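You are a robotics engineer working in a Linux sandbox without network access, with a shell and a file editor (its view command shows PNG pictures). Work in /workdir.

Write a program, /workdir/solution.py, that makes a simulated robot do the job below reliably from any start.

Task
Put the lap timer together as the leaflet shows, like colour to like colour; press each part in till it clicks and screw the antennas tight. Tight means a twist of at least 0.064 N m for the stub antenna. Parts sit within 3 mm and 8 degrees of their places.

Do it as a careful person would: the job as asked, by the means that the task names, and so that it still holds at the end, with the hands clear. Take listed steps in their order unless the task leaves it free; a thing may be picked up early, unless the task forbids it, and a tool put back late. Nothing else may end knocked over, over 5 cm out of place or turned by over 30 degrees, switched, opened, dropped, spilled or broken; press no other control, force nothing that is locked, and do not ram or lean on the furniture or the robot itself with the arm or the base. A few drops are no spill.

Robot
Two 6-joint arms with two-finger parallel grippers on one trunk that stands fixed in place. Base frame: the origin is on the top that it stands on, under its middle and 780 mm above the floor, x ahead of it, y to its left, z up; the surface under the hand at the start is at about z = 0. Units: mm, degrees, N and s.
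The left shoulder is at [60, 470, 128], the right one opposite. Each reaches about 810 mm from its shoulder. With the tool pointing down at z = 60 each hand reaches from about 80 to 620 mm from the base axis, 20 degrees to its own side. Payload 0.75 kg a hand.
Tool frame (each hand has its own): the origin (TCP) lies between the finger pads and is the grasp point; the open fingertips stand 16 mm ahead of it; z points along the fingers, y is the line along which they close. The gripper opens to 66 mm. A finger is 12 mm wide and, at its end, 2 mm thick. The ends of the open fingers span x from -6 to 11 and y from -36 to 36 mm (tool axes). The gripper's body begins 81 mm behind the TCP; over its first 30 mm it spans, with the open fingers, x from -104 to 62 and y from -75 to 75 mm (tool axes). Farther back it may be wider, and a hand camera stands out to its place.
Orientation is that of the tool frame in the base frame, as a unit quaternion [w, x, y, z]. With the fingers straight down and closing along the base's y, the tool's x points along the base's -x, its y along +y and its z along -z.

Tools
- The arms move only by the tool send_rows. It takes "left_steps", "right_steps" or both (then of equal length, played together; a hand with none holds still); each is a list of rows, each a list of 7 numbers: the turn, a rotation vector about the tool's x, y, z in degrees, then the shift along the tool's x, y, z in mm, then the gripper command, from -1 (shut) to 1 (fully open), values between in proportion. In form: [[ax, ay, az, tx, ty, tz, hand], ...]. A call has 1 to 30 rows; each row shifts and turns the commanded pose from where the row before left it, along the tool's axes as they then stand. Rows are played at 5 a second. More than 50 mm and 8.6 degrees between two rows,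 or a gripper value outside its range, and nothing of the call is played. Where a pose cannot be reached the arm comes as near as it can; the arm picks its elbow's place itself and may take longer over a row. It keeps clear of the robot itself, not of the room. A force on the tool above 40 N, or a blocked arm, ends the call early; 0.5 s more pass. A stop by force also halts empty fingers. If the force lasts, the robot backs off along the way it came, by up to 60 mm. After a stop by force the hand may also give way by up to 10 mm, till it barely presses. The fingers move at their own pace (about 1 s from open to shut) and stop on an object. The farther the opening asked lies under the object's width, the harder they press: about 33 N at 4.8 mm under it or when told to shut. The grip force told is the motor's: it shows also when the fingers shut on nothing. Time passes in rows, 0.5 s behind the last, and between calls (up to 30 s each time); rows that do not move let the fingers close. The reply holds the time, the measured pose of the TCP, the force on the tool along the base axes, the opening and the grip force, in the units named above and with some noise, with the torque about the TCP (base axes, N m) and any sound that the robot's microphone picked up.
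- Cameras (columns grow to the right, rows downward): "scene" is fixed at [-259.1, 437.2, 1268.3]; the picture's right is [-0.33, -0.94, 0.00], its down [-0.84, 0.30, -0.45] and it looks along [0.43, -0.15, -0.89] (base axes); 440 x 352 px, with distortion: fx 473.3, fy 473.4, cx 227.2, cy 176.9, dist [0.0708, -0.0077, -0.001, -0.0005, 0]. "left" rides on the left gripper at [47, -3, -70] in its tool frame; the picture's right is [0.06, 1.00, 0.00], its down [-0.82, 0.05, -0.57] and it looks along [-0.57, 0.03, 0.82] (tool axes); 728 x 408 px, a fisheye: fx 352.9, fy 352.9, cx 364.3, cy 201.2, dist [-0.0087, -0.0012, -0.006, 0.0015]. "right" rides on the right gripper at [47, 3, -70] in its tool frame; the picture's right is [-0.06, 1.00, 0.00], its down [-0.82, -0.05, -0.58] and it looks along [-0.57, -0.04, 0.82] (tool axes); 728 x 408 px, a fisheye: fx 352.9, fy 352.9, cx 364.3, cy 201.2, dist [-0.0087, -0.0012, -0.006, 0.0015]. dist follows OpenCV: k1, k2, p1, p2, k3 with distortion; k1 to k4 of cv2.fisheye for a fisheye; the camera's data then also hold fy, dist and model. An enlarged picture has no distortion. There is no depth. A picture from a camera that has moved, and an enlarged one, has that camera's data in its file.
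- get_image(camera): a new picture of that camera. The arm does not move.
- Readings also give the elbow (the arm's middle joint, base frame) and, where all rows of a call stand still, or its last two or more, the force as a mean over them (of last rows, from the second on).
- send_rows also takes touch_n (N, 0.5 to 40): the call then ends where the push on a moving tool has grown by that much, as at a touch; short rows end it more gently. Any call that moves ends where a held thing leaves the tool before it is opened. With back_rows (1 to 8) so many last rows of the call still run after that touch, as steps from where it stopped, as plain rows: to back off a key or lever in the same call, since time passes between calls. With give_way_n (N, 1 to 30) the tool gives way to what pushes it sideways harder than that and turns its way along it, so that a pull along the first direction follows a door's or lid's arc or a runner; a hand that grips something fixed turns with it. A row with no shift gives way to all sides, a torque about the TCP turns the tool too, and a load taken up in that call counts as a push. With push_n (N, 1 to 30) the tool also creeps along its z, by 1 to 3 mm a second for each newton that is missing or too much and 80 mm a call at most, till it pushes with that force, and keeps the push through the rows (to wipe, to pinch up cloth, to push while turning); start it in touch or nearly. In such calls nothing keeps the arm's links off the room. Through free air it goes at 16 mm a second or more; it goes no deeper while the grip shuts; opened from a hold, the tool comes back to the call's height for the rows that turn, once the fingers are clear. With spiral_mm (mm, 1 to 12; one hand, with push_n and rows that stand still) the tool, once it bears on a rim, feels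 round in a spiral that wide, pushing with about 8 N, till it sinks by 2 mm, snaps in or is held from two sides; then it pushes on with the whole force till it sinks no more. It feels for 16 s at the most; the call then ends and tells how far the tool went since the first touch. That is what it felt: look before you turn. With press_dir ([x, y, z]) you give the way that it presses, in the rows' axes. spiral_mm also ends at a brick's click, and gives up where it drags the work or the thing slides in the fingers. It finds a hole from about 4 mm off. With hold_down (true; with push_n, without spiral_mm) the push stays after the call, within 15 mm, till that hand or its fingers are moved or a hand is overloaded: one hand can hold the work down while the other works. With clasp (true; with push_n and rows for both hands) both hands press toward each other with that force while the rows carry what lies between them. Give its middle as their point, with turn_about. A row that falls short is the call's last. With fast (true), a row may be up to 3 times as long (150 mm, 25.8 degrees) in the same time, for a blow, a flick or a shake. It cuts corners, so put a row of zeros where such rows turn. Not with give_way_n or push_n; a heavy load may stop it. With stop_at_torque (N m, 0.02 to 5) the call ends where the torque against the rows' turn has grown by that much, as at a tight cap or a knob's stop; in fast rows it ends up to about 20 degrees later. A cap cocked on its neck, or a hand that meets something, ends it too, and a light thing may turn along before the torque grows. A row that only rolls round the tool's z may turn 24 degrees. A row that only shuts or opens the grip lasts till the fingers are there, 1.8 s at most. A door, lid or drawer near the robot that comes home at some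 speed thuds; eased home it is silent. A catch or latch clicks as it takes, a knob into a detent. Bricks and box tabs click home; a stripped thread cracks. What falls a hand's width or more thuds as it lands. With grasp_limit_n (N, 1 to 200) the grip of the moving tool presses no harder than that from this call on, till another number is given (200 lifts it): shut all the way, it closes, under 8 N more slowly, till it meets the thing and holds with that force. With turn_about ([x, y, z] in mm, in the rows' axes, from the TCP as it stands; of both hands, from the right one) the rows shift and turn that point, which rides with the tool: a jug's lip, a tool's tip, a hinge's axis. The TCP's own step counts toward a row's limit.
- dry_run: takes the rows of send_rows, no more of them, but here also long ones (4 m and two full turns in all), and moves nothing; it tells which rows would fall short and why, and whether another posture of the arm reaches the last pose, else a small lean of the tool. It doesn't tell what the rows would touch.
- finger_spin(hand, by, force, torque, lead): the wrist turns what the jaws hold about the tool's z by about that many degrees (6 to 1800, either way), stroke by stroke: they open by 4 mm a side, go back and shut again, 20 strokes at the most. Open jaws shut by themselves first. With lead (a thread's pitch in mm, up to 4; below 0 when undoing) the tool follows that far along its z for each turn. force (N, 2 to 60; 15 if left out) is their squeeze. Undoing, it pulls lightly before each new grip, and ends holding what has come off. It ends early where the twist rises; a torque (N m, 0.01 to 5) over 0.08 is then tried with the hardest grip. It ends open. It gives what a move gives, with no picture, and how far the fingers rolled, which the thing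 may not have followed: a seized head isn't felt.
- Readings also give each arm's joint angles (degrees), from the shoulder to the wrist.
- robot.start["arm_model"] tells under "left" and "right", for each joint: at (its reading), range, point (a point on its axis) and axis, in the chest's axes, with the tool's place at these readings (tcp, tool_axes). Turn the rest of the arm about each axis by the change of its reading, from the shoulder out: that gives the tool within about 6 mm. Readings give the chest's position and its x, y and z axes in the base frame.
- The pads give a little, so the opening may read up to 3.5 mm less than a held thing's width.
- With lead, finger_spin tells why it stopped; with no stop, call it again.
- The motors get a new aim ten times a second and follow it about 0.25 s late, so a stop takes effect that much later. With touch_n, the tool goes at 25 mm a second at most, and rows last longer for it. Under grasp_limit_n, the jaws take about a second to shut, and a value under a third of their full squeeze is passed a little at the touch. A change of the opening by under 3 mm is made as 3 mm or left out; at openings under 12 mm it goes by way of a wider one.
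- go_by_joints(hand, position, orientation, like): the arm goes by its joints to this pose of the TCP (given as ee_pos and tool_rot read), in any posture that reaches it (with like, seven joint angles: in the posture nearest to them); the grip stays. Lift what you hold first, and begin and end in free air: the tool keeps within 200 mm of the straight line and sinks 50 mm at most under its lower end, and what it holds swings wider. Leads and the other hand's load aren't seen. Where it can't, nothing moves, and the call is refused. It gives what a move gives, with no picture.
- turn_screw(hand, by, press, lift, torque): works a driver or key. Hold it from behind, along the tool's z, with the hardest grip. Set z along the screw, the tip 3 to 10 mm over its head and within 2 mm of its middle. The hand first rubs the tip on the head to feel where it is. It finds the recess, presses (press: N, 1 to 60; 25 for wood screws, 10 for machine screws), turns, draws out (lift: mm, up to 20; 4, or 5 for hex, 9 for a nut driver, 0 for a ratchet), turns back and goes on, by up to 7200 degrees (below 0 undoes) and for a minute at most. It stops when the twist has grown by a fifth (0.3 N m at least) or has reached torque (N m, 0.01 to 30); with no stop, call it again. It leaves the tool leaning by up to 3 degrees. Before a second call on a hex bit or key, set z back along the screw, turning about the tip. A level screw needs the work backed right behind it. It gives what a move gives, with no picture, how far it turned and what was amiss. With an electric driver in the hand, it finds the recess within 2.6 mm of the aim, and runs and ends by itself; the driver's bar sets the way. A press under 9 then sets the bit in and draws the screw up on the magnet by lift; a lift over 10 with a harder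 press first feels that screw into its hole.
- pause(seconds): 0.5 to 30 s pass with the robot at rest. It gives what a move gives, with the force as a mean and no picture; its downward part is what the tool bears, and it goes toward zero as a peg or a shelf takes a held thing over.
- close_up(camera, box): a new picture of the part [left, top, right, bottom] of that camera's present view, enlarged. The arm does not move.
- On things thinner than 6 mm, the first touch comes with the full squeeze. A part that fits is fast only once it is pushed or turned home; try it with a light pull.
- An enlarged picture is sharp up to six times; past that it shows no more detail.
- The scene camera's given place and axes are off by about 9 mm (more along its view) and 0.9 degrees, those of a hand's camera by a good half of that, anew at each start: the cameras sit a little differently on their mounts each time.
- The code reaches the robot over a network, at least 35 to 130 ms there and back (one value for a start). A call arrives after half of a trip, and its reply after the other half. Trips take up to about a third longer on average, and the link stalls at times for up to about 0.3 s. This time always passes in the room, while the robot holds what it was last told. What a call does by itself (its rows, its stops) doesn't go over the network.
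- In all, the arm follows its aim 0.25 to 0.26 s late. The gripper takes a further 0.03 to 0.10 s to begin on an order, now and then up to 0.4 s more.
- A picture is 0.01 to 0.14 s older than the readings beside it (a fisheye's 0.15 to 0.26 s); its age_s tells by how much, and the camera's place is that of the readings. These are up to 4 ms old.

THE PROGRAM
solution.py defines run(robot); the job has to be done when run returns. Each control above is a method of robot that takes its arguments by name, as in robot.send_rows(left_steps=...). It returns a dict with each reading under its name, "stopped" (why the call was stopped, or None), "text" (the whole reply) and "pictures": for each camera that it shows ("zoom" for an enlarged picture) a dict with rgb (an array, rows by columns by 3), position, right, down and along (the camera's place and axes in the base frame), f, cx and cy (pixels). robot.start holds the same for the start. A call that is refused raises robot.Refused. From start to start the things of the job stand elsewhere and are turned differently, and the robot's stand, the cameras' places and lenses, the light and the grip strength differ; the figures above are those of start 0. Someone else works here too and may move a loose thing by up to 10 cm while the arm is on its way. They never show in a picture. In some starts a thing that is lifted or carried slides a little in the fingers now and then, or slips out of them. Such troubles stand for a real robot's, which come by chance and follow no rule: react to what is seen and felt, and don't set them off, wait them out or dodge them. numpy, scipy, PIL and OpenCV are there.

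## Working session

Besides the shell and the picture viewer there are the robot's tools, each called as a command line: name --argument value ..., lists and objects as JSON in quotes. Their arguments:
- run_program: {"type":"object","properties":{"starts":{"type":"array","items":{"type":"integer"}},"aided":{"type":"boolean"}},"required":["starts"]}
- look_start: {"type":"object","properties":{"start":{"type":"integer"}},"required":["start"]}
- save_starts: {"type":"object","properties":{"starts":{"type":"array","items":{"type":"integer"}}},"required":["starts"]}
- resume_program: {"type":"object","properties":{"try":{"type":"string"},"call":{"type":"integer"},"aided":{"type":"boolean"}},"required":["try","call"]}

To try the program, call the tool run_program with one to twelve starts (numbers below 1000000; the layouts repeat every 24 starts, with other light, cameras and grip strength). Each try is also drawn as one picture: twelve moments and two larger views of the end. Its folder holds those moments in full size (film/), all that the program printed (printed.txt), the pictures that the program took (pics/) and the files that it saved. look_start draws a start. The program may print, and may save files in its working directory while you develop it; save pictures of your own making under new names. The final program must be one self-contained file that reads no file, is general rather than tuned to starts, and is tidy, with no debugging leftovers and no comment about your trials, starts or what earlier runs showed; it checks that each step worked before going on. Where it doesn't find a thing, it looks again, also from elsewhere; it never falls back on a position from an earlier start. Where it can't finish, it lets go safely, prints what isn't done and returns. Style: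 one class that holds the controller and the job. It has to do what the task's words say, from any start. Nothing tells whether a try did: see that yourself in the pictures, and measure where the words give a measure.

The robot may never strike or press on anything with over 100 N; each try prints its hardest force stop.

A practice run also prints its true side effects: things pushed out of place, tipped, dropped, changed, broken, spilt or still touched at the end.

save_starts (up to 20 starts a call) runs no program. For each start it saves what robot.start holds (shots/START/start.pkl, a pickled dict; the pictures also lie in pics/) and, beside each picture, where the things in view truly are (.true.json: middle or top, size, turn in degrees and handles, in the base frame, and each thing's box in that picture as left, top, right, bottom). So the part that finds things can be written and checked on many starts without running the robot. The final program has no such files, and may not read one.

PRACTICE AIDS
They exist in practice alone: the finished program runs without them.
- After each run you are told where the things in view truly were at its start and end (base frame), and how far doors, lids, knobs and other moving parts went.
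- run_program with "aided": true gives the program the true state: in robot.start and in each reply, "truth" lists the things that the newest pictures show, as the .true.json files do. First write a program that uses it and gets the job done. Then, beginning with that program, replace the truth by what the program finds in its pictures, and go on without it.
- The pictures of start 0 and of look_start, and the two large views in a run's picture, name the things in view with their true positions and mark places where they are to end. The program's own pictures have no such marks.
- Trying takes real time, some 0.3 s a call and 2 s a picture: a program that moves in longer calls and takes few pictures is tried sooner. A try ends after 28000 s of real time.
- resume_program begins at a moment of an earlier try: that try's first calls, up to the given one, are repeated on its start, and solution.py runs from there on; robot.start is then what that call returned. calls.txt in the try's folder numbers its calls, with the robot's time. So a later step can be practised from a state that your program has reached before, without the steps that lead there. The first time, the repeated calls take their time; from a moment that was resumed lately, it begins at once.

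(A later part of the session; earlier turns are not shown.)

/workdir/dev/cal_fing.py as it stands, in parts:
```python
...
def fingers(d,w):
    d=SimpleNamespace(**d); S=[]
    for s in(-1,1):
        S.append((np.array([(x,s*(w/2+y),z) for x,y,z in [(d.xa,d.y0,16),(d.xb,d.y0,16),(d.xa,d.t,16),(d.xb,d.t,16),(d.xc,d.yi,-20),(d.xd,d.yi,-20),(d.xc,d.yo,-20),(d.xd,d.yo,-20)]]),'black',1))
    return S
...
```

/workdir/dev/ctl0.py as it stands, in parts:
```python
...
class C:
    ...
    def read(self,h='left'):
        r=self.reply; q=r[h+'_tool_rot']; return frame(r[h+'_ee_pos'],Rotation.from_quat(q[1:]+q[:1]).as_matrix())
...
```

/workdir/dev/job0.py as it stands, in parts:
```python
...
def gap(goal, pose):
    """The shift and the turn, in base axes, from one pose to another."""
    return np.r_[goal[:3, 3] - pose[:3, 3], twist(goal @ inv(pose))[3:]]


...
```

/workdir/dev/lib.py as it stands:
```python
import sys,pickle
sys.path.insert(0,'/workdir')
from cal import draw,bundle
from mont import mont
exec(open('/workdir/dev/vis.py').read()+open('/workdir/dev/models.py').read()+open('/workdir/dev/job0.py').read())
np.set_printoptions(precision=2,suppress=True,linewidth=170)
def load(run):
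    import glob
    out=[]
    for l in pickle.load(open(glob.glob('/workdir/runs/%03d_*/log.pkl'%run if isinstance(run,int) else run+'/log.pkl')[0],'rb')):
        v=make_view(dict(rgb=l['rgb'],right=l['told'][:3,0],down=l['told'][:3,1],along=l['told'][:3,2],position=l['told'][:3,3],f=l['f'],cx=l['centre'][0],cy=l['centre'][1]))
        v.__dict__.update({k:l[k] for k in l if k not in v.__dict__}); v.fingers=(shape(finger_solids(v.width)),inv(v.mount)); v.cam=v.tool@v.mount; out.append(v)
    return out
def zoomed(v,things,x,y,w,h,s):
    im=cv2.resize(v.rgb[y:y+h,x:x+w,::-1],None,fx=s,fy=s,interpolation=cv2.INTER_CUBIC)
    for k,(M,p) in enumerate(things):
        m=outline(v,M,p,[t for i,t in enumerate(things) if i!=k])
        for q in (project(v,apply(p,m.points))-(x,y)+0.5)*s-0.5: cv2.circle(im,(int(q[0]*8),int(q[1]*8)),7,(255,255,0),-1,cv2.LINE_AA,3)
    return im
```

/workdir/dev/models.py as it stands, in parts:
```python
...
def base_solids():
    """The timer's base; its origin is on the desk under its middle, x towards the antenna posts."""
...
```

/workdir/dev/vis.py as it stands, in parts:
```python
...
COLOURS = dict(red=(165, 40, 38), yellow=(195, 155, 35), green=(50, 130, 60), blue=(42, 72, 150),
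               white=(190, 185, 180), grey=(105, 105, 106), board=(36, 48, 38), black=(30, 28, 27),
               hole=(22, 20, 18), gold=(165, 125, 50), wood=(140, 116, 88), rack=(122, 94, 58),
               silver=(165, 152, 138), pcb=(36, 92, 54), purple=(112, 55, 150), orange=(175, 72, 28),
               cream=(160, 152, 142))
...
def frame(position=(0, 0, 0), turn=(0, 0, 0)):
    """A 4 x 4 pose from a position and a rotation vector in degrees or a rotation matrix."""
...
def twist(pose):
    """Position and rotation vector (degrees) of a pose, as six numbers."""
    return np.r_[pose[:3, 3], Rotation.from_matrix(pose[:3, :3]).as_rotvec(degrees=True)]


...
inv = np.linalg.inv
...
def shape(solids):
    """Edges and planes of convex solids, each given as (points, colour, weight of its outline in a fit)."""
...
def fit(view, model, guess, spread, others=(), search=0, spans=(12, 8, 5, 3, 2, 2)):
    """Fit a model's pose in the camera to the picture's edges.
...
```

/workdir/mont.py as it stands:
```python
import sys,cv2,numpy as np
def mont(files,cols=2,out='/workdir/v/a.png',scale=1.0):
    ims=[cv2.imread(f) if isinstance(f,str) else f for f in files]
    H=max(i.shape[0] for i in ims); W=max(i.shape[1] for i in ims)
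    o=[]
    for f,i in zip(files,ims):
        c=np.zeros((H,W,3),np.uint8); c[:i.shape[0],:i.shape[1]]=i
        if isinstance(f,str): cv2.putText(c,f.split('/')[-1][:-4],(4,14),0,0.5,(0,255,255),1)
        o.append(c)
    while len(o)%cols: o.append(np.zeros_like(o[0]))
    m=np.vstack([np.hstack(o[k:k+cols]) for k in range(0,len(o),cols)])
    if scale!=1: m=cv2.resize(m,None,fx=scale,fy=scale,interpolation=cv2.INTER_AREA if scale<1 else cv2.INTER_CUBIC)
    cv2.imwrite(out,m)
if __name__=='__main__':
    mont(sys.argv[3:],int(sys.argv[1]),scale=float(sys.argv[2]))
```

View /workdir/start0/pics/000_scene.png

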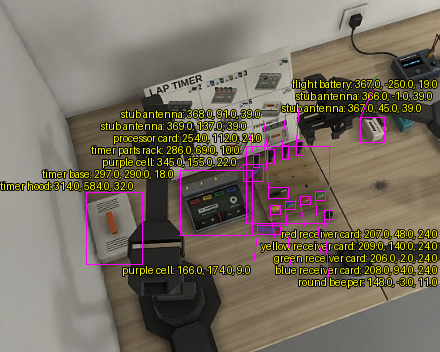

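```bash
cd /workdir/dev; cat > t3.py <<'E'
from lib import *
ST=[22,0,1,4,12,14,16,20]
B=shape(base_solids())
for s in ST:
    V=load('/workdir/runs/016_start%d'%s); nom=V[0].mount
    base=frame((347 if s==22 else 297,290,0))
    print(s)
    for k in (0,7,8,9):
        v=V[k]
        f=fit(v,B,inv(v.cam)@base,[20,20,20,5,5,5],[v.fingers],search=70 if k else 50)
        W=v.cam@f.pose
        # true camera vs told camera
        Ct=base@inv(f.pose); e=gap(Ct,v.cam)
        et=twist(inv(v.tool)@Ct@inv(nom))
        print('  ',k,'%.2f'%f.score,'base seen',twist(W),'cam err',e,'tool-frame',et)
E
python3 t3.py
```

```text
22
   0 0.79 base seen [341.32 267.56  18.24  -2.82  -0.95   0.04] cam err [ 11.08   6.69 -12.2    2.82   0.95  -0.04] tool-frame [-11.84  10.46  10.6   -2.78   0.94  -0.44]
   7 0.82 base seen [333.17 277.25   9.54  -3.45   1.07   1.49] cam err [ 10.46   3.45 -10.63   3.45  -1.07  -1.49] tool-frame [-11.77   6.36   9.52  -3.43  -1.07   1.54]
   8 0.76 base seen [342.36 283.98  12.48  -3.58  -0.1    1.59] cam err [ 7.45 -5.06 -6.83  3.58  0.1  -1.59] tool-frame [-0.64  5.96  9.8   0.11  3.57  1.62]
   9 0.87 base seen [339.4  271.95   7.85  -3.89   1.33   1.55] cam err [  1.55   6.11 -12.77   3.89  -1.33  -1.55] tool-frame [-10.75  -4.51   9.43   1.34  -3.9    1.54]
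0
   0 0.82 base seen [290.55 289.7   -0.65   0.24   0.02  -1.68] cam err [ 3.19  2.91  0.2  -0.24 -0.02  1.68] tool-frame [-3.02  3.61 -0.73  0.53 -0.02 -1.61]
   7 0.84 base seen [297.68 290.43  -1.91   0.81   0.4   -1.82] cam err [-1.92 -0.57  1.33 -0.81 -0.4   1.82] tool-frame [ 1.52 -0.   -1.65  0.78 -0.42 -1.83]
   8 0.78 base seen [290.73 292.81  -2.51   0.82   0.67  -1.88] cam err [ 1.25 -0.42  1.15 -0.82 -0.67  1.88] tool-frame [-1.26  3.65 -1.89 -0.67 -0.82 -1.88]
   9 0.85 base seen [301.34 295.62  -1.1    1.08   0.18  -1.88] cam err [-2.04 -2.35  2.73 -1.08 -0.18  1.88] tool-frame [ 3.86  3.35 -1.81  0.19  1.09 -1.87]
1
   0 0.84 base seen [275.5  292.91   2.02  -0.48   1.88  -3.29] cam err [ 4.43 -2.8   0.53  0.48 -1.88  3.29] tool-frame [-6.36 -0.11 -2.89  0.1  -1.9  -3.31]
   7 0.85 base seen [291.21 295.46  -4.55   1.24   1.76  -3.19] cam err [ 0.19 -5.78  2.2  -1.24 -1.76  3.19] tool-frame [-2.31 -4.5  -3.59  1.16 -1.82 -3.19]
   8 0.84 base seen [289.27 299.45  -4.41   0.98   2.26  -3.22] cam err [-4.35 -6.88  2.54 -0.98 -2.26  3.22] tool-frame [-7.75  1.09 -3.52 -2.29 -0.97 -3.2 ]
   9 0.87 base seen [297.77 295.1   -2.75   1.54   1.55  -3.22] cam err [-1.16 -0.48  4.79 -1.54 -1.55  3.22] tool-frame [ 2.54  1.96 -3.42  1.52  1.57 -3.21]
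4
   0 0.85 base seen [305.65 275.99  -0.44  -1.64  -1.56   0.04] cam err [ 0.59  4.38  2.75  1.64  1.56 -0.04] tool-frame [ 1.83  6.58 -1.6  -1.62  1.56 -0.25]
   7 0.86 base seen [299.45 277.56   2.22  -1.79  -1.16   0.24] cam err [ 1.46  6.82 -0.21  1.79  1.16 -0.24] tool-frame [-0.08  8.8   1.04 -1.79  1.16  0.25]
   8 0.74 base seen [291.42 280.23   2.69  -1.57  -0.7    0.23] cam err [ 8.28  4.62  0.17  1.57  0.7  -0.23] tool-frame [6.56 7.21 1.15 0.7  1.57 0.23]
   9 0.87 base seen [300.99 287.03   0.37  -1.27  -1.21   0.2 ] cam err [-0.33 -1.15 -2.02  1.27  1.21 -0.2 ] tool-frame [-0.38  1.61  0.87 -1.21 -1.27  0.2 ]
12
   0 0.79 base seen [295.3  302.21  -4.37   3.7   -0.     2.89] cam err [ 6.94  7.57 -2.33 -3.7   0.   -2.89] tool-frame [-7.26  0.83  1.13  3.16  0.02  3.48]
   7 0.82 base seen [296.41 301.1   -0.15   2.83  -0.45   2.08] cam err [ 1.81  1.55  1.22 -2.83  0.45 -2.08] tool-frame [-1.29 -3.64 -0.76  2.86  0.47  2.04]
   8 0.83 base seen [298.52 303.26  -2.16   2.22  -0.07   2.06] cam err [ 1.47 -5.32 -0.78 -2.22  0.07 -2.06] tool-frame [-8.11 -0.38 -1.05  0.09 -2.23  2.04]
   9 0.85 base seen [300.29 297.22   1.52   2.91   0.14   2.03] cam err [-6.78  2.82  2.77 -2.91 -0.14 -2.03] tool-frame [ 0.65  4.97 -0.41  0.17  2.9   2.04]
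14
   0 0.84 base seen [319.39 287.35 -13.52   0.24  -3.76   1.48] cam err [ 3.45  3.36 11.07 -0.24  3.76 -1.48] tool-frame [ 3.08  2.19 -8.51 -0.01  3.76  1.51]
   7 0.82 base seen [305.06 280.96  -2.97  -1.69  -3.61   1.11] cam err [ 4.46  4.98  8.75  1.69  3.61 -1.11] tool-frame [-0.1   6.15 -5.93 -1.66  3.62  1.12]
   8 0.79 base seen [305.67 278.9   -4.01  -1.49  -3.4    1.15] cam err [ 5.03  6.29  7.51  1.49  3.4  -1.15] tool-frame [ 8.09 -0.06 -6.36  3.4   1.5   1.13]
   9 0.90 base seen [298.99 282.61  -6.42  -1.33  -3.31   1.12] cam err [ 7.85  2.89  4.77  1.33  3.31 -1.12] tool-frame [-4.54 -4.76 -6.07 -3.32 -1.32  1.1 ]
16
   0 0.83 base seen [287.81 309.64  -7.83   3.19   1.44  -0.48] cam err [-0.27 -0.15  3.42 -3.19 -1.44  0.48] tool-frame [-0.87 -4.13 -4.53  3.23 -1.43  0.09]
   7 0.82 base seen [303.12 303.81  -4.69   3.64   0.22  -1.63] cam err [-6.56 -3.9   5.08 -3.64 -0.22  1.63] tool-frame [ 6.16 -6.98 -5.32  3.61 -0.25 -1.7 ]
   8 0.83 base seen [296.71 301.28  -7.21   3.42   0.91  -1.68] cam err [-5.18 -0.21  2.07 -3.42 -0.91  1.68] tool-frame [-4.19 -2.63 -5.1  -0.9  -3.41 -1.69]
   9 0.86 base seen [301.82 306.37  -2.22   3.93   0.25  -1.65] cam err [-2.96 -3.34  8.64 -3.93 -0.25  1.65] tool-frame [ 8.29  3.94 -5.55  0.26  3.94 -1.64]
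20
   0 0.81 base seen [305.22 286.86  -5.51   1.2   -1.92   0.15] cam err [ 3.51 10.17  1.95 -1.2   1.92 -0.15] tool-frame [-0.78  8.45 -0.94  1.15  1.93  0.34]
   7 0.84 base seen [300.5  278.92   0.83  -0.26  -1.43  -0.3 ] cam err [1.27 9.74 1.4  0.26 1.43 0.3 ] tool-frame [ 0.47 10.31 -0.3  -0.26  1.43 -0.31]
   8 0.76 base seen [293.8  285.77  -0.22   0.55  -2.25  -0.29] cam err [10.26  6.03 -0.34 -0.55  2.25  0.29] tool-frame [ 5.34  7.81 -0.13  2.25 -0.54 -0.31]
   9 0.89 base seen [304.75 286.53  -0.79  -1.02  -1.91  -0.31] cam err [-0.98  0.02 -0.31  1.02  1.91  0.31] tool-frame [-1.23  3.56 -0.69 -1.92 -1.02 -0.29]
```

```bash
cd /workdir/dev; cat > cal_f4.py <<'E'
from lib import *
from scipy.optimize import least_squares
ST=[22,0,1,4,12,14,16,20]
B=shape(base_solids()); out={}
for s in ST:
    V=load('/workdir/runs/016_start%d'%s); nom=V[0].mount
    base=frame((347 if s==22 else 297,290,0)); F=[fit(v,B,inv(v.cam)@base,[20,20,20,5,5,5],[v.fingers],search=70) for v in V[7:]]
    def mount(x): return frame((x[0],x[1],0),(x[2],x[3],0))@nom
    def res(x):
        r=[]
        for v,f in zip(V[7:],F):
            T=frame(v.read[:3,3],(frame(turn=x[4:7])@v.read)[:3,:3])
            r.append(twist(inv(frame((x[7],x[8],x[9]),(0,0,0)))@T@mount(x)@f.pose)*[1,1,1,3,3,3])
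        return np.concatenate(r)
    o=least_squares(res,[0,0,0,0,0,0,0,297,290,0]); x=o.x
    M=mount(x); out[s]=M
    print(s,'cam shift',M[:3,3]-nom[:3,3],'rot',x[2:4],'lean',x[4:7],'base',x[7:],'rms %.2f'%np.sqrt(np.mean(o.fun**2)))
    for k in (1,2):
        v=V[k]
        f=fit(v,v.fingers[0],inv(nom),(4,4,4,.3,.3,.3),search=45)
        Mf=inv(f.pose); print('     w',v.width,'%.2f'%f.score,'finger mount shift',Mf[:3,3]-nom[:3,3],'rot',twist(Mf@inv(nom))[3:],' TCP(finger) in axis frame',twist(M@f.pose))
pickle.dump(out,open('axis.pkl','wb'))
E
python3 cal_f4.py
```

```text
22 cam shift [-5.65  1.76  0.17] rot [ 0.6  -0.25] lean [ 3.84 -0.69 -1.54] base [341.54 284.8    9.63] rms 0.44
     w 66.0 0.42 finger mount shift [-3.94 -2.18 -1.71] rot [ 0.15 -0.13 -0.07]  TCP(finger) in axis frame [-1.87  3.32  1.83  0.45 -0.12  0.07]
     w 26.1 0.43 finger mount shift [-4.14  0.47 -1.18] rot [ 0.13 -0.15 -0.07]  TCP(finger) in axis frame [-1.63  0.66  1.31  0.47 -0.1   0.07]
0 cam shift [ 1.16  3.05 -0.07] rot [-0.22  0.1 ] lean [-0.98 -0.45  1.86] base [296.95 292.79  -1.82] rms 0.22
     w 66.0 0.99 finger mount shift [-2.42  3.46 -0.77] rot [-0.04  0.11 -0.61]  TCP(finger) in axis frame [ 3.57 -0.68  0.7  -0.18 -0.01  0.61]
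     w 25.9 1.00 finger mount shift [-2.6   3.79 -0.33] rot [ 0.08  0.1  -0.43]  TCP(finger) in axis frame [ 3.76 -0.71  0.26 -0.3   0.    0.43]
1 cam shift [-2.96  0.83 -0.19] rot [-0.28  0.24] lean [-1.34 -1.94  3.21] base [297.41 295.35  -3.52] rms 0.33
     w 66.0 0.99 finger mount shift [-6.74  0.14 -3.53] rot [-0.35  0.07  0.12]  TCP(finger) in axis frame [ 4.    0.68  3.46  0.07  0.17 -0.12]
     w 26.1 0.99 finger mount shift [-6.58  0.09 -3.89] rot [-0.36  0.07  0.08]  TCP(finger) in axis frame [ 3.85  0.7   3.83  0.08  0.17 -0.08]
4 cam shift [ 2.8   4.3  -0.13] rot [-0.28  0.17] lean [ 1.46  0.97 -0.23] base [294.11 286.33   1.08] rms 0.21
     w 66.0 0.98 finger mount shift [-0.57  3.48  1.11] rot [-0.27  0.16 -0.26]  TCP(finger) in axis frame [ 3.38  0.62 -1.24 -0.01  0.    0.26]
     w 26.0 0.96 finger mount shift [-0.53  3.74  1.09] rot [-0.17  0.15 -0.12]  TCP(finger) in axis frame [ 3.36  0.59 -1.2  -0.11  0.02  0.12]
12 cam shift [-4.21  2.21 -0.32] rot [0.15 0.38] lean [-2.61 -0.   -2.04] base [299.63 294.75  -0.78] rms 0.34
     w 66.0 0.68 finger mount shift [-6.38  2.14 -0.63] rot [ 0.17  0.18 -0.31]  TCP(finger) in axis frame [ 2.41 -0.12  0.45 -0.02  0.2   0.31]
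     w 26.0 0.99 finger mount shift [-6.94  2.68  0.99] rot [ 0.16  0.22 -0.25]  TCP(finger) in axis frame [ 2.92 -0.63 -1.2  -0.01  0.16  0.25]
14 cam shift [ 1.72 -1.96 -0.1 ] rot [-0.04  0.12] lean [ 1.49  3.41 -1.14] base [294.79 283.08  -6.08] rms 0.55
     w 66.0 0.96 finger mount shift [-0.31 -2.73 -4.82] rot [-0.15  0.33  0.  ]  TCP(finger) in axis frame [ 1.75  0.63  4.56  0.11 -0.21 -0.  ]
     w 26.0 0.99 finger mount shift [-0.33 -2.71 -4.76] rot [-0.13  0.32 -0.02]  TCP(finger) in axis frame [ 1.78  0.61  4.51  0.1  -0.2   0.02]
16 cam shift [ 1.95  0.09 -0.22] rot [-0.26  0.28] lean [-3.75 -0.56  1.66] base [300.5  296.57  -5.37] rms 0.41
     w 65.9 1.00 finger mount shift [-0.91 -1.28 -4.68] rot [-0.1   0.09 -0.02]  TCP(finger) in axis frame [ 3.11  1.56  4.6  -0.16  0.19  0.02]
     w 25.9 0.98 finger mount shift [-1.09 -1.29 -4.25] rot [-0.08  0.1  -0.09]  TCP(finger) in axis frame [ 3.27  1.54  4.16 -0.17  0.18  0.09]
20 cam shift [3.08 6.18 0.64] rot [ 0.12 -0.76] lean [0.29 2.12 0.29] base [295.01 286.39  -0.34] rms 0.35
     w 65.9 0.99 finger mount shift [-0.51  5.5   0.27] rot [-0.05 -0.4   0.11]  TCP(finger) in axis frame [ 3.16  0.57  0.06  0.17 -0.35 -0.11]
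     w 26.1 1.00 finger mount shift [-0.25  5.45  0.01] rot [-0.03 -0.43 -0.04]  TCP(finger) in axis frame [ 2.95  0.51  0.35  0.16 -0.32  0.04]
```

```bash
cd /workdir/dev; cat > t4.py <<'E'
from lib import *
ims=[]
for s,k in ((22,1),(4,1),(12,1),(4,2)):
    V=load('/workdir/runs/016_start%d'%s); nom=V[0].mount; v=V[k]
    f=fit(v,v.fingers[0],inv(nom),(4,4,4,.3,.3,.3),search=45)
    v.rgb=cv2.convertScaleAbs(v.rgb,alpha=1.6)
    print(v.rgb.shape)
    ims.append(zoomed(v,[(v.fingers[0],f.pose)],0,200,v.rgb.shape[1],400,1))
mont(ims,2,scale=1)
E
python3 t4.py
```

```text
(728, 728, 3)
(728, 728, 3)
(728, 728, 3)
(728, 728, 3)
```

View /workdir/v/a.png

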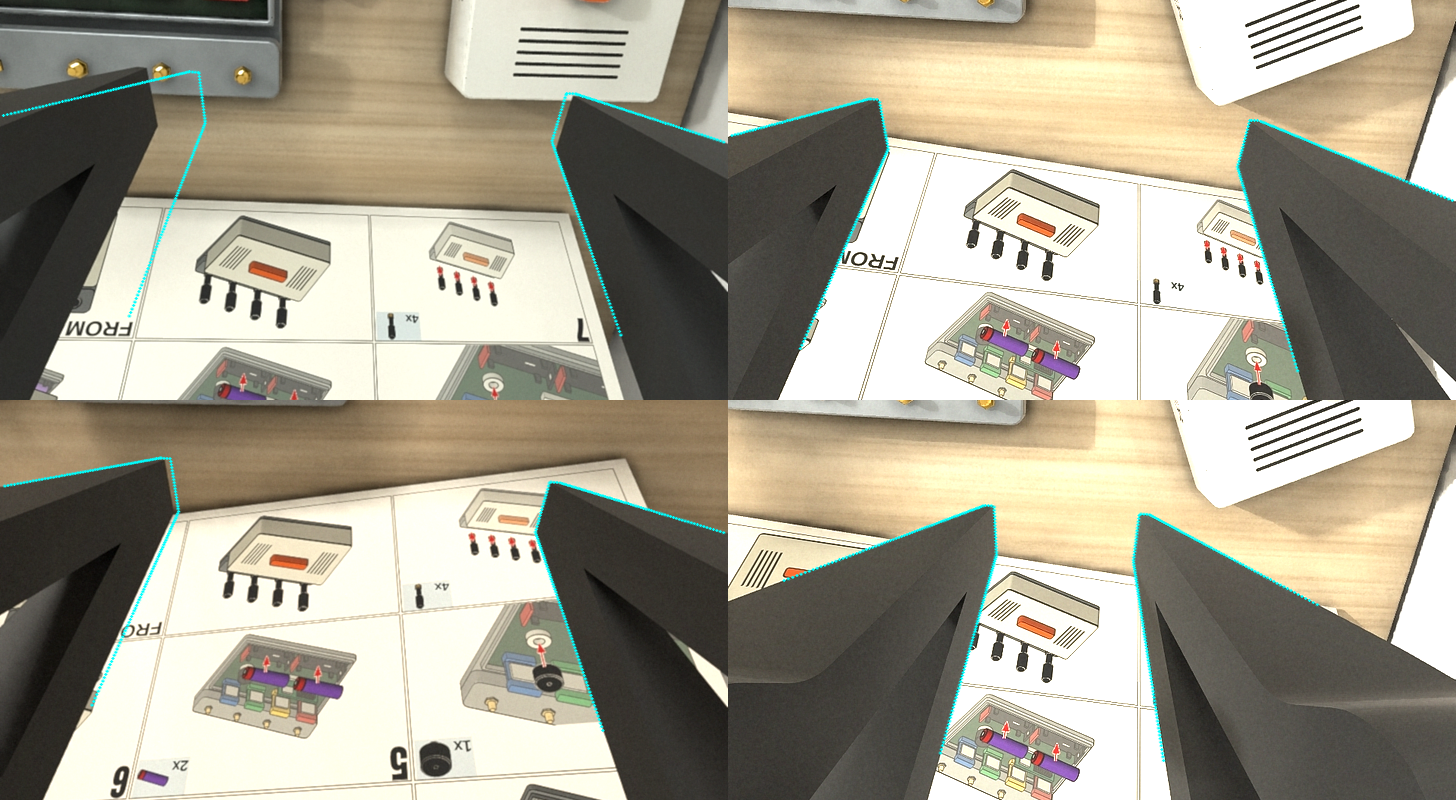

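```bash
cd /workdir/dev; cat > t4.py <<'E'
from lib import *
import time,json,glob
V=load('/workdir/runs/016_start22'); nom=V[0].mount; v=V[1]
for d in (-10,-5,0,5,10):
    t=time.time(); f=fit(v,v.fingers[0],inv(nom@frame((0,0,d))),(4,4,4,.3,.3,.3),search=60); print(d,f.score,twist(inv(f.pose)@inv(nom)),time.time()-t)
s=pickle.load(open('/workdir/shots/0/start.pkl','rb')); print(s.keys()); am=s['arm_model']['left']
for k in am: print(k,np.array(am[k]).tolist())
print([l for l in s['text'].split('\n')][-6:])
for n in range(24):
    T=json.load(open(glob.glob('/workdir/shots/%d/pics/*scene*.true.json'%n)[0]))
    T=T if isinstance(T,list) else T.get('things',T)
    g=lambda nm:[(round(t['centre'][0]),round(t['centre'][1]),round(t['centre'][2]),round(t['yaw'])) for t in T if nm in t['name']]
    print(n,'hood',g('hood'),'leaf',g('leaflet'),'beep',g('beeper'),'cells',g('purple'))
E
python3 t4.py
```

```text
-10 0.3167075310022589 [ 0.23  9.08 -7.61  0.11  0.05 -0.08] 0.07158517837524414
-5 0.4063708661331027 [-3.47 -2.85 -3.34  0.15 -0.12 -0.08] 0.057871103286743164
0 0.41229800394081134 [-4.09 -2.31 -1.84  0.15 -0.13 -0.08] 0.060091257095336914
5 0.630931608417207 [-6.92  4.24  2.9   0.03  0.1   0.34] 0.06223654747009277
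10 0.7071397353799121 [-8.15  3.    6.8   0.11 -0.03 -0.08] 0.06454610824584961
dict_keys(['stopped', 'text', 'time', 'left_ee_pos', 'left_tool_rot', 'left_force', 'left_torque', 'left_width', 'left_gripper_force', 'left_joint angles', 'left_elbow', 'right_ee_pos', 'right_tool_rot', 'right_force', 'right_torque', 'right_width', 'right_gripper_force', 'right_joint angles', 'right_elbow', 'chest position', 'chest axes', 'pictures', 'arm_model'])
at [16.88, -13.23, 0.0, 98.98, -0.11, 95.09, 16.7]
range [[-175.0, 175.0], [-104.0, 70.0], [0.0, 0.0], [2.0, 178.0], [-175.0, 175.0], [-105.0, 126.0], [-175.0, 175.0]]
point [[60.0, 470.0, -48.0], [60.0, 470.0, 0.0], [60.0, 470.0, 0.0], [49.8, 473.1, 305.7], [240.6, 415.2, 320.5], [336.1, 386.2, 327.9], [334.7, 386.9, 223.2]]
axis [[0.0, 0.0, -1.0], [0.2904, 0.9569, 0.0], [0.0, 0.0, 0.0], [0.2904, 0.9569, 0.0], [-0.9543, 0.2896, -0.0741], [0.2903, 0.9569, 0.0019], [0.0135, -0.0061, 0.9999]]
slides [False, False, False, False, False, False, False]
tcp [333.5, 387.4, 128.2]
tool_axes [[-0.9999, 0.0021, 0.0127], [0.0022, 1.0, 0.006], [-0.0127, 0.0061, -0.9999]]
['right_width: 66.0', 'right_gripper_force: 0.0', 'right_joint angles: [63.4, 36.3, 0.0, 38.7, 0.1, 106.0, 63.2]', 'right_elbow: [160.8, -267.9, 335.1]', 'chest position: [-0.0, -0.0, 128.0]', 'chest axes: [[1.0, -0.0002, 0.0], [0.0002, 1.0, 0.0], [0.0, 0.0, 1.0]]']
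0 hood [(314, 584, 32, 0)] leaf [] beep [(148, -3, 11, 21)] cells [(345, 155, 22, 111), (166, 174, 9, -117)]
1 hood [(249, 506, 32, -93)] leaf [] beep [(158, -29, 11, -13)] cells [(446, 24, 9, -39), (263, 94, 22, -169)]
2 hood [(272, 541, 32, 7)] leaf [(529, 360, 133, -93)] beep [(228, 28, 16, -96)] cells [(428, 7, 9, -37), (281, 25, 22, -96)]
3 hood [(327, 485, 32, -167)] leaf [] beep [(173, 225, 11, -142)] cells [(436, 25, 9, 46), (149, 311, 9, -76)]
4 hood [(308, 504, 32, 24)] leaf [(557, 376, 133, -97)] beep [(96, 246, 11, -158)] cells [(399, 49, 9, -88), (441, -27, 9, -79)]
5 hood [(285, 488, 32, 145)] leaf [(590, 302, 133, -87)] beep [(222, 279, 11, 138)] cells [(438, 0, 9, 72), (199, 160, 9, 62)]
6 hood [(232, 498, 32, 94)] leaf [] beep [(249, 186, 11, -178)] cells [(177, 202, 9, 113), (147, 70, 9, -113)]
7 hood [(254, 513, 32, -79)] leaf [] beep [(422, 69, 11, -178)] cells [(158, 318, 9, 110), (397, 136, 9, -101)]
8 hood [(332, 549, 32, 82)] leaf [] beep [(240, 15, 16, -90)] cells [(186, 178, 9, -175), (152, 8, 9, 78)]
9 hood [(307, 544, 32, -105)] leaf [] beep [(165, 247, 11, 121)] cells [(446, 8, 9, -175), (355, -36, 9, 1)]
10 hood [(290, 527, 32, -117)] leaf [] beep [(155, 71, 11, -9)] cells [(163, 259, 9, 156), (307, 28, 22, -96)]
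11 hood [(313, 517, 32, -116)] leaf [] beep [(170, 61, 11, -95)] cells [(451, 11, 9, -57), (156, 208, 9, -58)]
12 hood [(234, 498, 32, -96)] leaf [] beep [(493, 49, 11, 167)] cells [(288, 123, 22, -97), (291, -35, 18, -83)]
13 hood [(320, 479, 32, 160)] leaf [] beep [(150, -13, 11, 143)] cells [(401, 63, 9, -88), (288, 111, 22, 90)]
14 hood [(397, 521, 32, -114)] leaf [(550, 186, 133, -95)] beep [(147, 84, 11, 4)] cells [(154, 185, 9, 179), (231, -44, 18, 93)]
15 hood [(311, 534, 32, -15)] leaf [(578, 355, 133, -79)] beep [(411, 256, 11, 37)] cells [(146, -28, 9, -62), (414, 26, 9, 84)]
16 hood [(295, 548, 32, 81)] leaf [(561, 336, 133, -82)] beep [(501, 73, 11, 114)] cells [(400, 153, 9, -101), (168, 212, 9, -167)]
17 hood [(273, 477, 32, 7)] leaf [] beep [(240, 15, 16, -90)] cells [(270, 138, 22, -87), (410, 0, 9, -157)]
18 hood [(298, 511, 32, -51)] leaf [] beep [(410, 228, 11, 167)] cells [(149, 267, 9, 40), (309, -53, 9, 174)]
19 hood [(355, 489, 32, 148)] leaf [] beep [(470, 43, 11, -174)] cells [(194, 119, 9, -103), (459, 167, 9, 98)]
20 hood [(317, 504, 32, -148)] leaf [] beep [(526, 30, 11, 121)] cells [(253, 139, 22, -89), (255, 43, 22, -89)]
21 hood [(298, 543, 32, -76)] leaf [] beep [(154, 234, 11, 70)] cells [(442, 24, 9, -99), (156, 94, 9, -91)]
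22 hood [(325, 532, 32, -179)] leaf [(595, 366, 133, -91)] beep [(564, 86, 11, -19)] cells [(335, 413, 9, -33), (199, 109, 9, 79)]
23 hood [(310, 501, 32, 92)] leaf [] beep [(201, 23, 16, -86)] cells [(266, 23, 22, -36), (402, 139, 9, 79)]
```

```bash
cd /workdir/dev; cat > t4.py <<'E'
from lib import *
ims=[]
for s in (0,22):
    V=load('/workdir/runs/016_start%d'%s)
    ims+=[V[k].rgb[...,::-1] for k in (0,3,5,6)]
print(V[0].rgb.shape,V[0].f,V[0].centre,V[1].centre)
mont(ims,2,scale=0.85)
for s in [22,0,1,4,12,14,16,20]:
    V=load('/workdir/runs/016_start%d'%s); o=[]
    for k in (0,3,5,6,7):
        p=V[k].rgb.reshape(-1,3).astype(float); t=p.sum(1)+1
        m=(p[:,0]/t>0.36)&(p[:,0]/t<0.47)&(p[:,2]/t<0.3)&(p[:,2]/t>0.18)&(t>180)
        o.append(np.median(p[m],0).astype(int).tolist()+[round(m.mean(),2)])
    print(s,o)
E
python3 t4.py
```

```text
(728, 728, 3) 253.5 [364.6 358.9] [364.6 390.9]
22 [[108, 96, 75, np.float64(0.24)], [117, 105, 83, np.float64(0.42)], [128, 114, 90, np.float64(0.43)], [122, 107, 82, np.float64(0.31)], [104, 93, 73, np.float64(0.16)]]
0 [[125, 106, 83, np.float64(0.27)], [153, 132, 104, np.float64(0.41)], [140, 119, 93, np.float64(0.41)], [142, 122, 95, np.float64(0.26)], [114, 99, 79, np.float64(0.27)]]
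1 [[157, 142, 120, np.float64(0.57)], [145, 121, 90, np.float64(0.58)], [157, 132, 99, np.float64(0.6)], [157, 132, 98, np.float64(0.58)], [129, 107, 80, np.float64(0.43)]]
4 [[148, 130, 101, np.float64(0.26)], [159, 141, 110, np.float64(0.43)], [154, 136, 104, np.float64(0.44)], [157, 138, 106, np.float64(0.34)], [132, 116, 91, np.float64(0.32)]]
12 [[105, 90, 70, np.float64(0.23)], [120, 103, 80, np.float64(0.41)], [117, 100, 76, np.float64(0.39)], [108, 92, 70, np.float64(0.29)], [101, 87, 67, np.float64(0.26)]]
14 [[118, 107, 88, np.float64(0.28)], [133, 121, 101, np.float64(0.35)], [130, 117, 97, np.float64(0.36)], [128, 115, 93, np.float64(0.29)], [121, 110, 90, np.float64(0.34)]]
16 [[113, 97, 77, np.float64(0.26)], [133, 115, 93, np.float64(0.43)], [133, 114, 92, np.float64(0.41)], [128, 110, 88, np.float64(0.32)], [106, 92, 73, np.float64(0.27)]]
20 [[146, 125, 99, np.float64(0.48)], [163, 138, 106, np.float64(0.51)], [148, 125, 96, np.float64(0.5)], [155, 132, 101, np.float64(0.41)], [151, 125, 94, np.float64(0.37)]]
```

View /workdir/v/a.png

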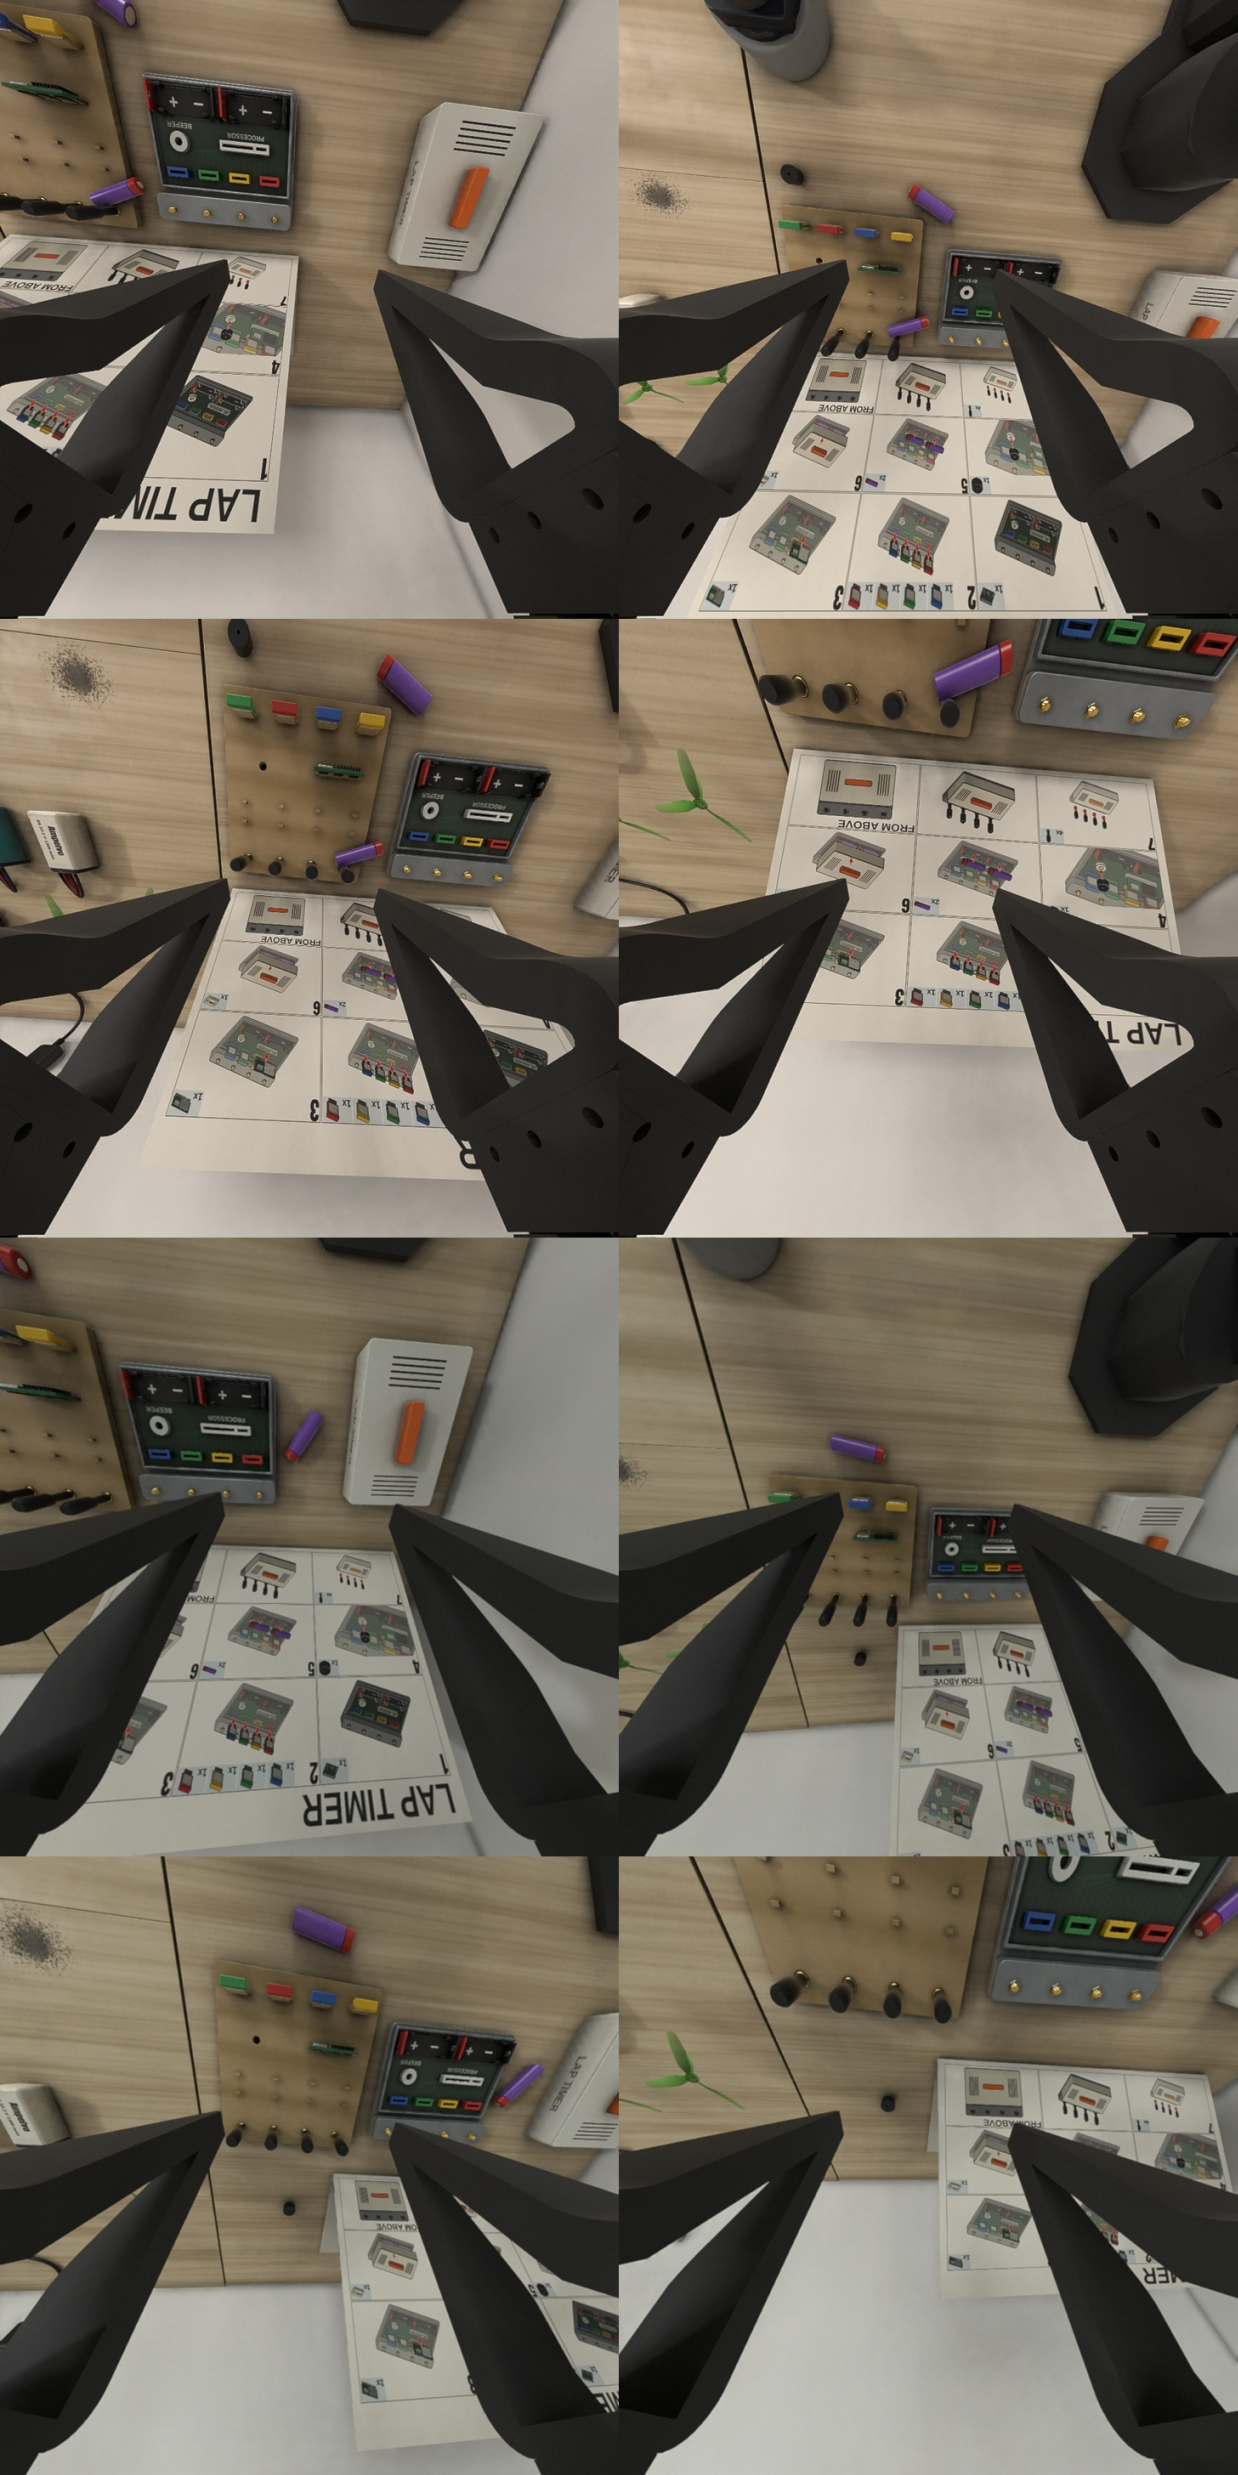

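```bash
cd /workdir/dev; cat > t4.py <<'E'
from lib import *
def tint(rgb):
    logs=np.log(np.asarray(rgb,np.float32)+15)
    return logs@np.array([[1,-1,0],[0,-1,1],[0.15,0.15,0.15]],np.float32).T
def gain(rgb):
    p=rgb.reshape(-1,3).astype(float); p=p[p.sum(1)>0.7*np.percentile(p.sum(1),70)]
    w=np.clip((p[:,0]-p[:,2])/p.sum(1)*700,0,255).astype(np.uint8)
    t,_=cv2.threshold(w,0,1,cv2.THRESH_OTSU)
    return np.array(COLOURS['wood'])/np.median(p[w>t],0)
ims=[]
names=['red','yellow','green','blue','purple','orange','black','wood','cream','pcb']
for s in [22,0,1,4,12,14,16,20]:
    V=load('/workdir/runs/016_start%d'%s); g=gain(V[0].rgb); print(s,g,gain(V[3].rgb))
    if s not in (22,1,14,20): continue
    for k in (0,5):
        t=tint(cv2.GaussianBlur(V[k].rgb,(0,0),0.7)*g); d=np.stack([np.linalg.norm(t-tint(COLOURS[n]),axis=2) for n in names],-1)
        d[...,7]*=2; d[...,8]*=2
        pal=np.array([COLOURS[n] for n in names]+[(255,0,255)]); pal[8]=255; pal[9]=(0,255,255)
        c=np.where(d.min(2)<0.33,d.argmin(2),len(names))
        ims.append(pal[c][:450,:,::-1].astype(np.uint8))
mont(ims,2,scale=0.8)
E
python3 t4.py
```

```text
22 [1.21 1.13 1.07] [1.19 1.09 1.05]
0 [1.   0.98 0.96] [0.89 0.85 0.82]
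1 [0.96 0.97 0.99] [0.98 0.97 1.01]
4 [0.84 0.78 0.76] [0.85 0.79 0.77]
12 [1.18 1.15 1.14] [1.14 1.1  1.09]
14 [1.12 1.03 0.94] [1.03 0.94 0.85]
16 [1.09 1.05 0.99] [1.03 0.98 0.92]
20 [0.99 0.99 1.01] [0.84 0.82 0.81]
```

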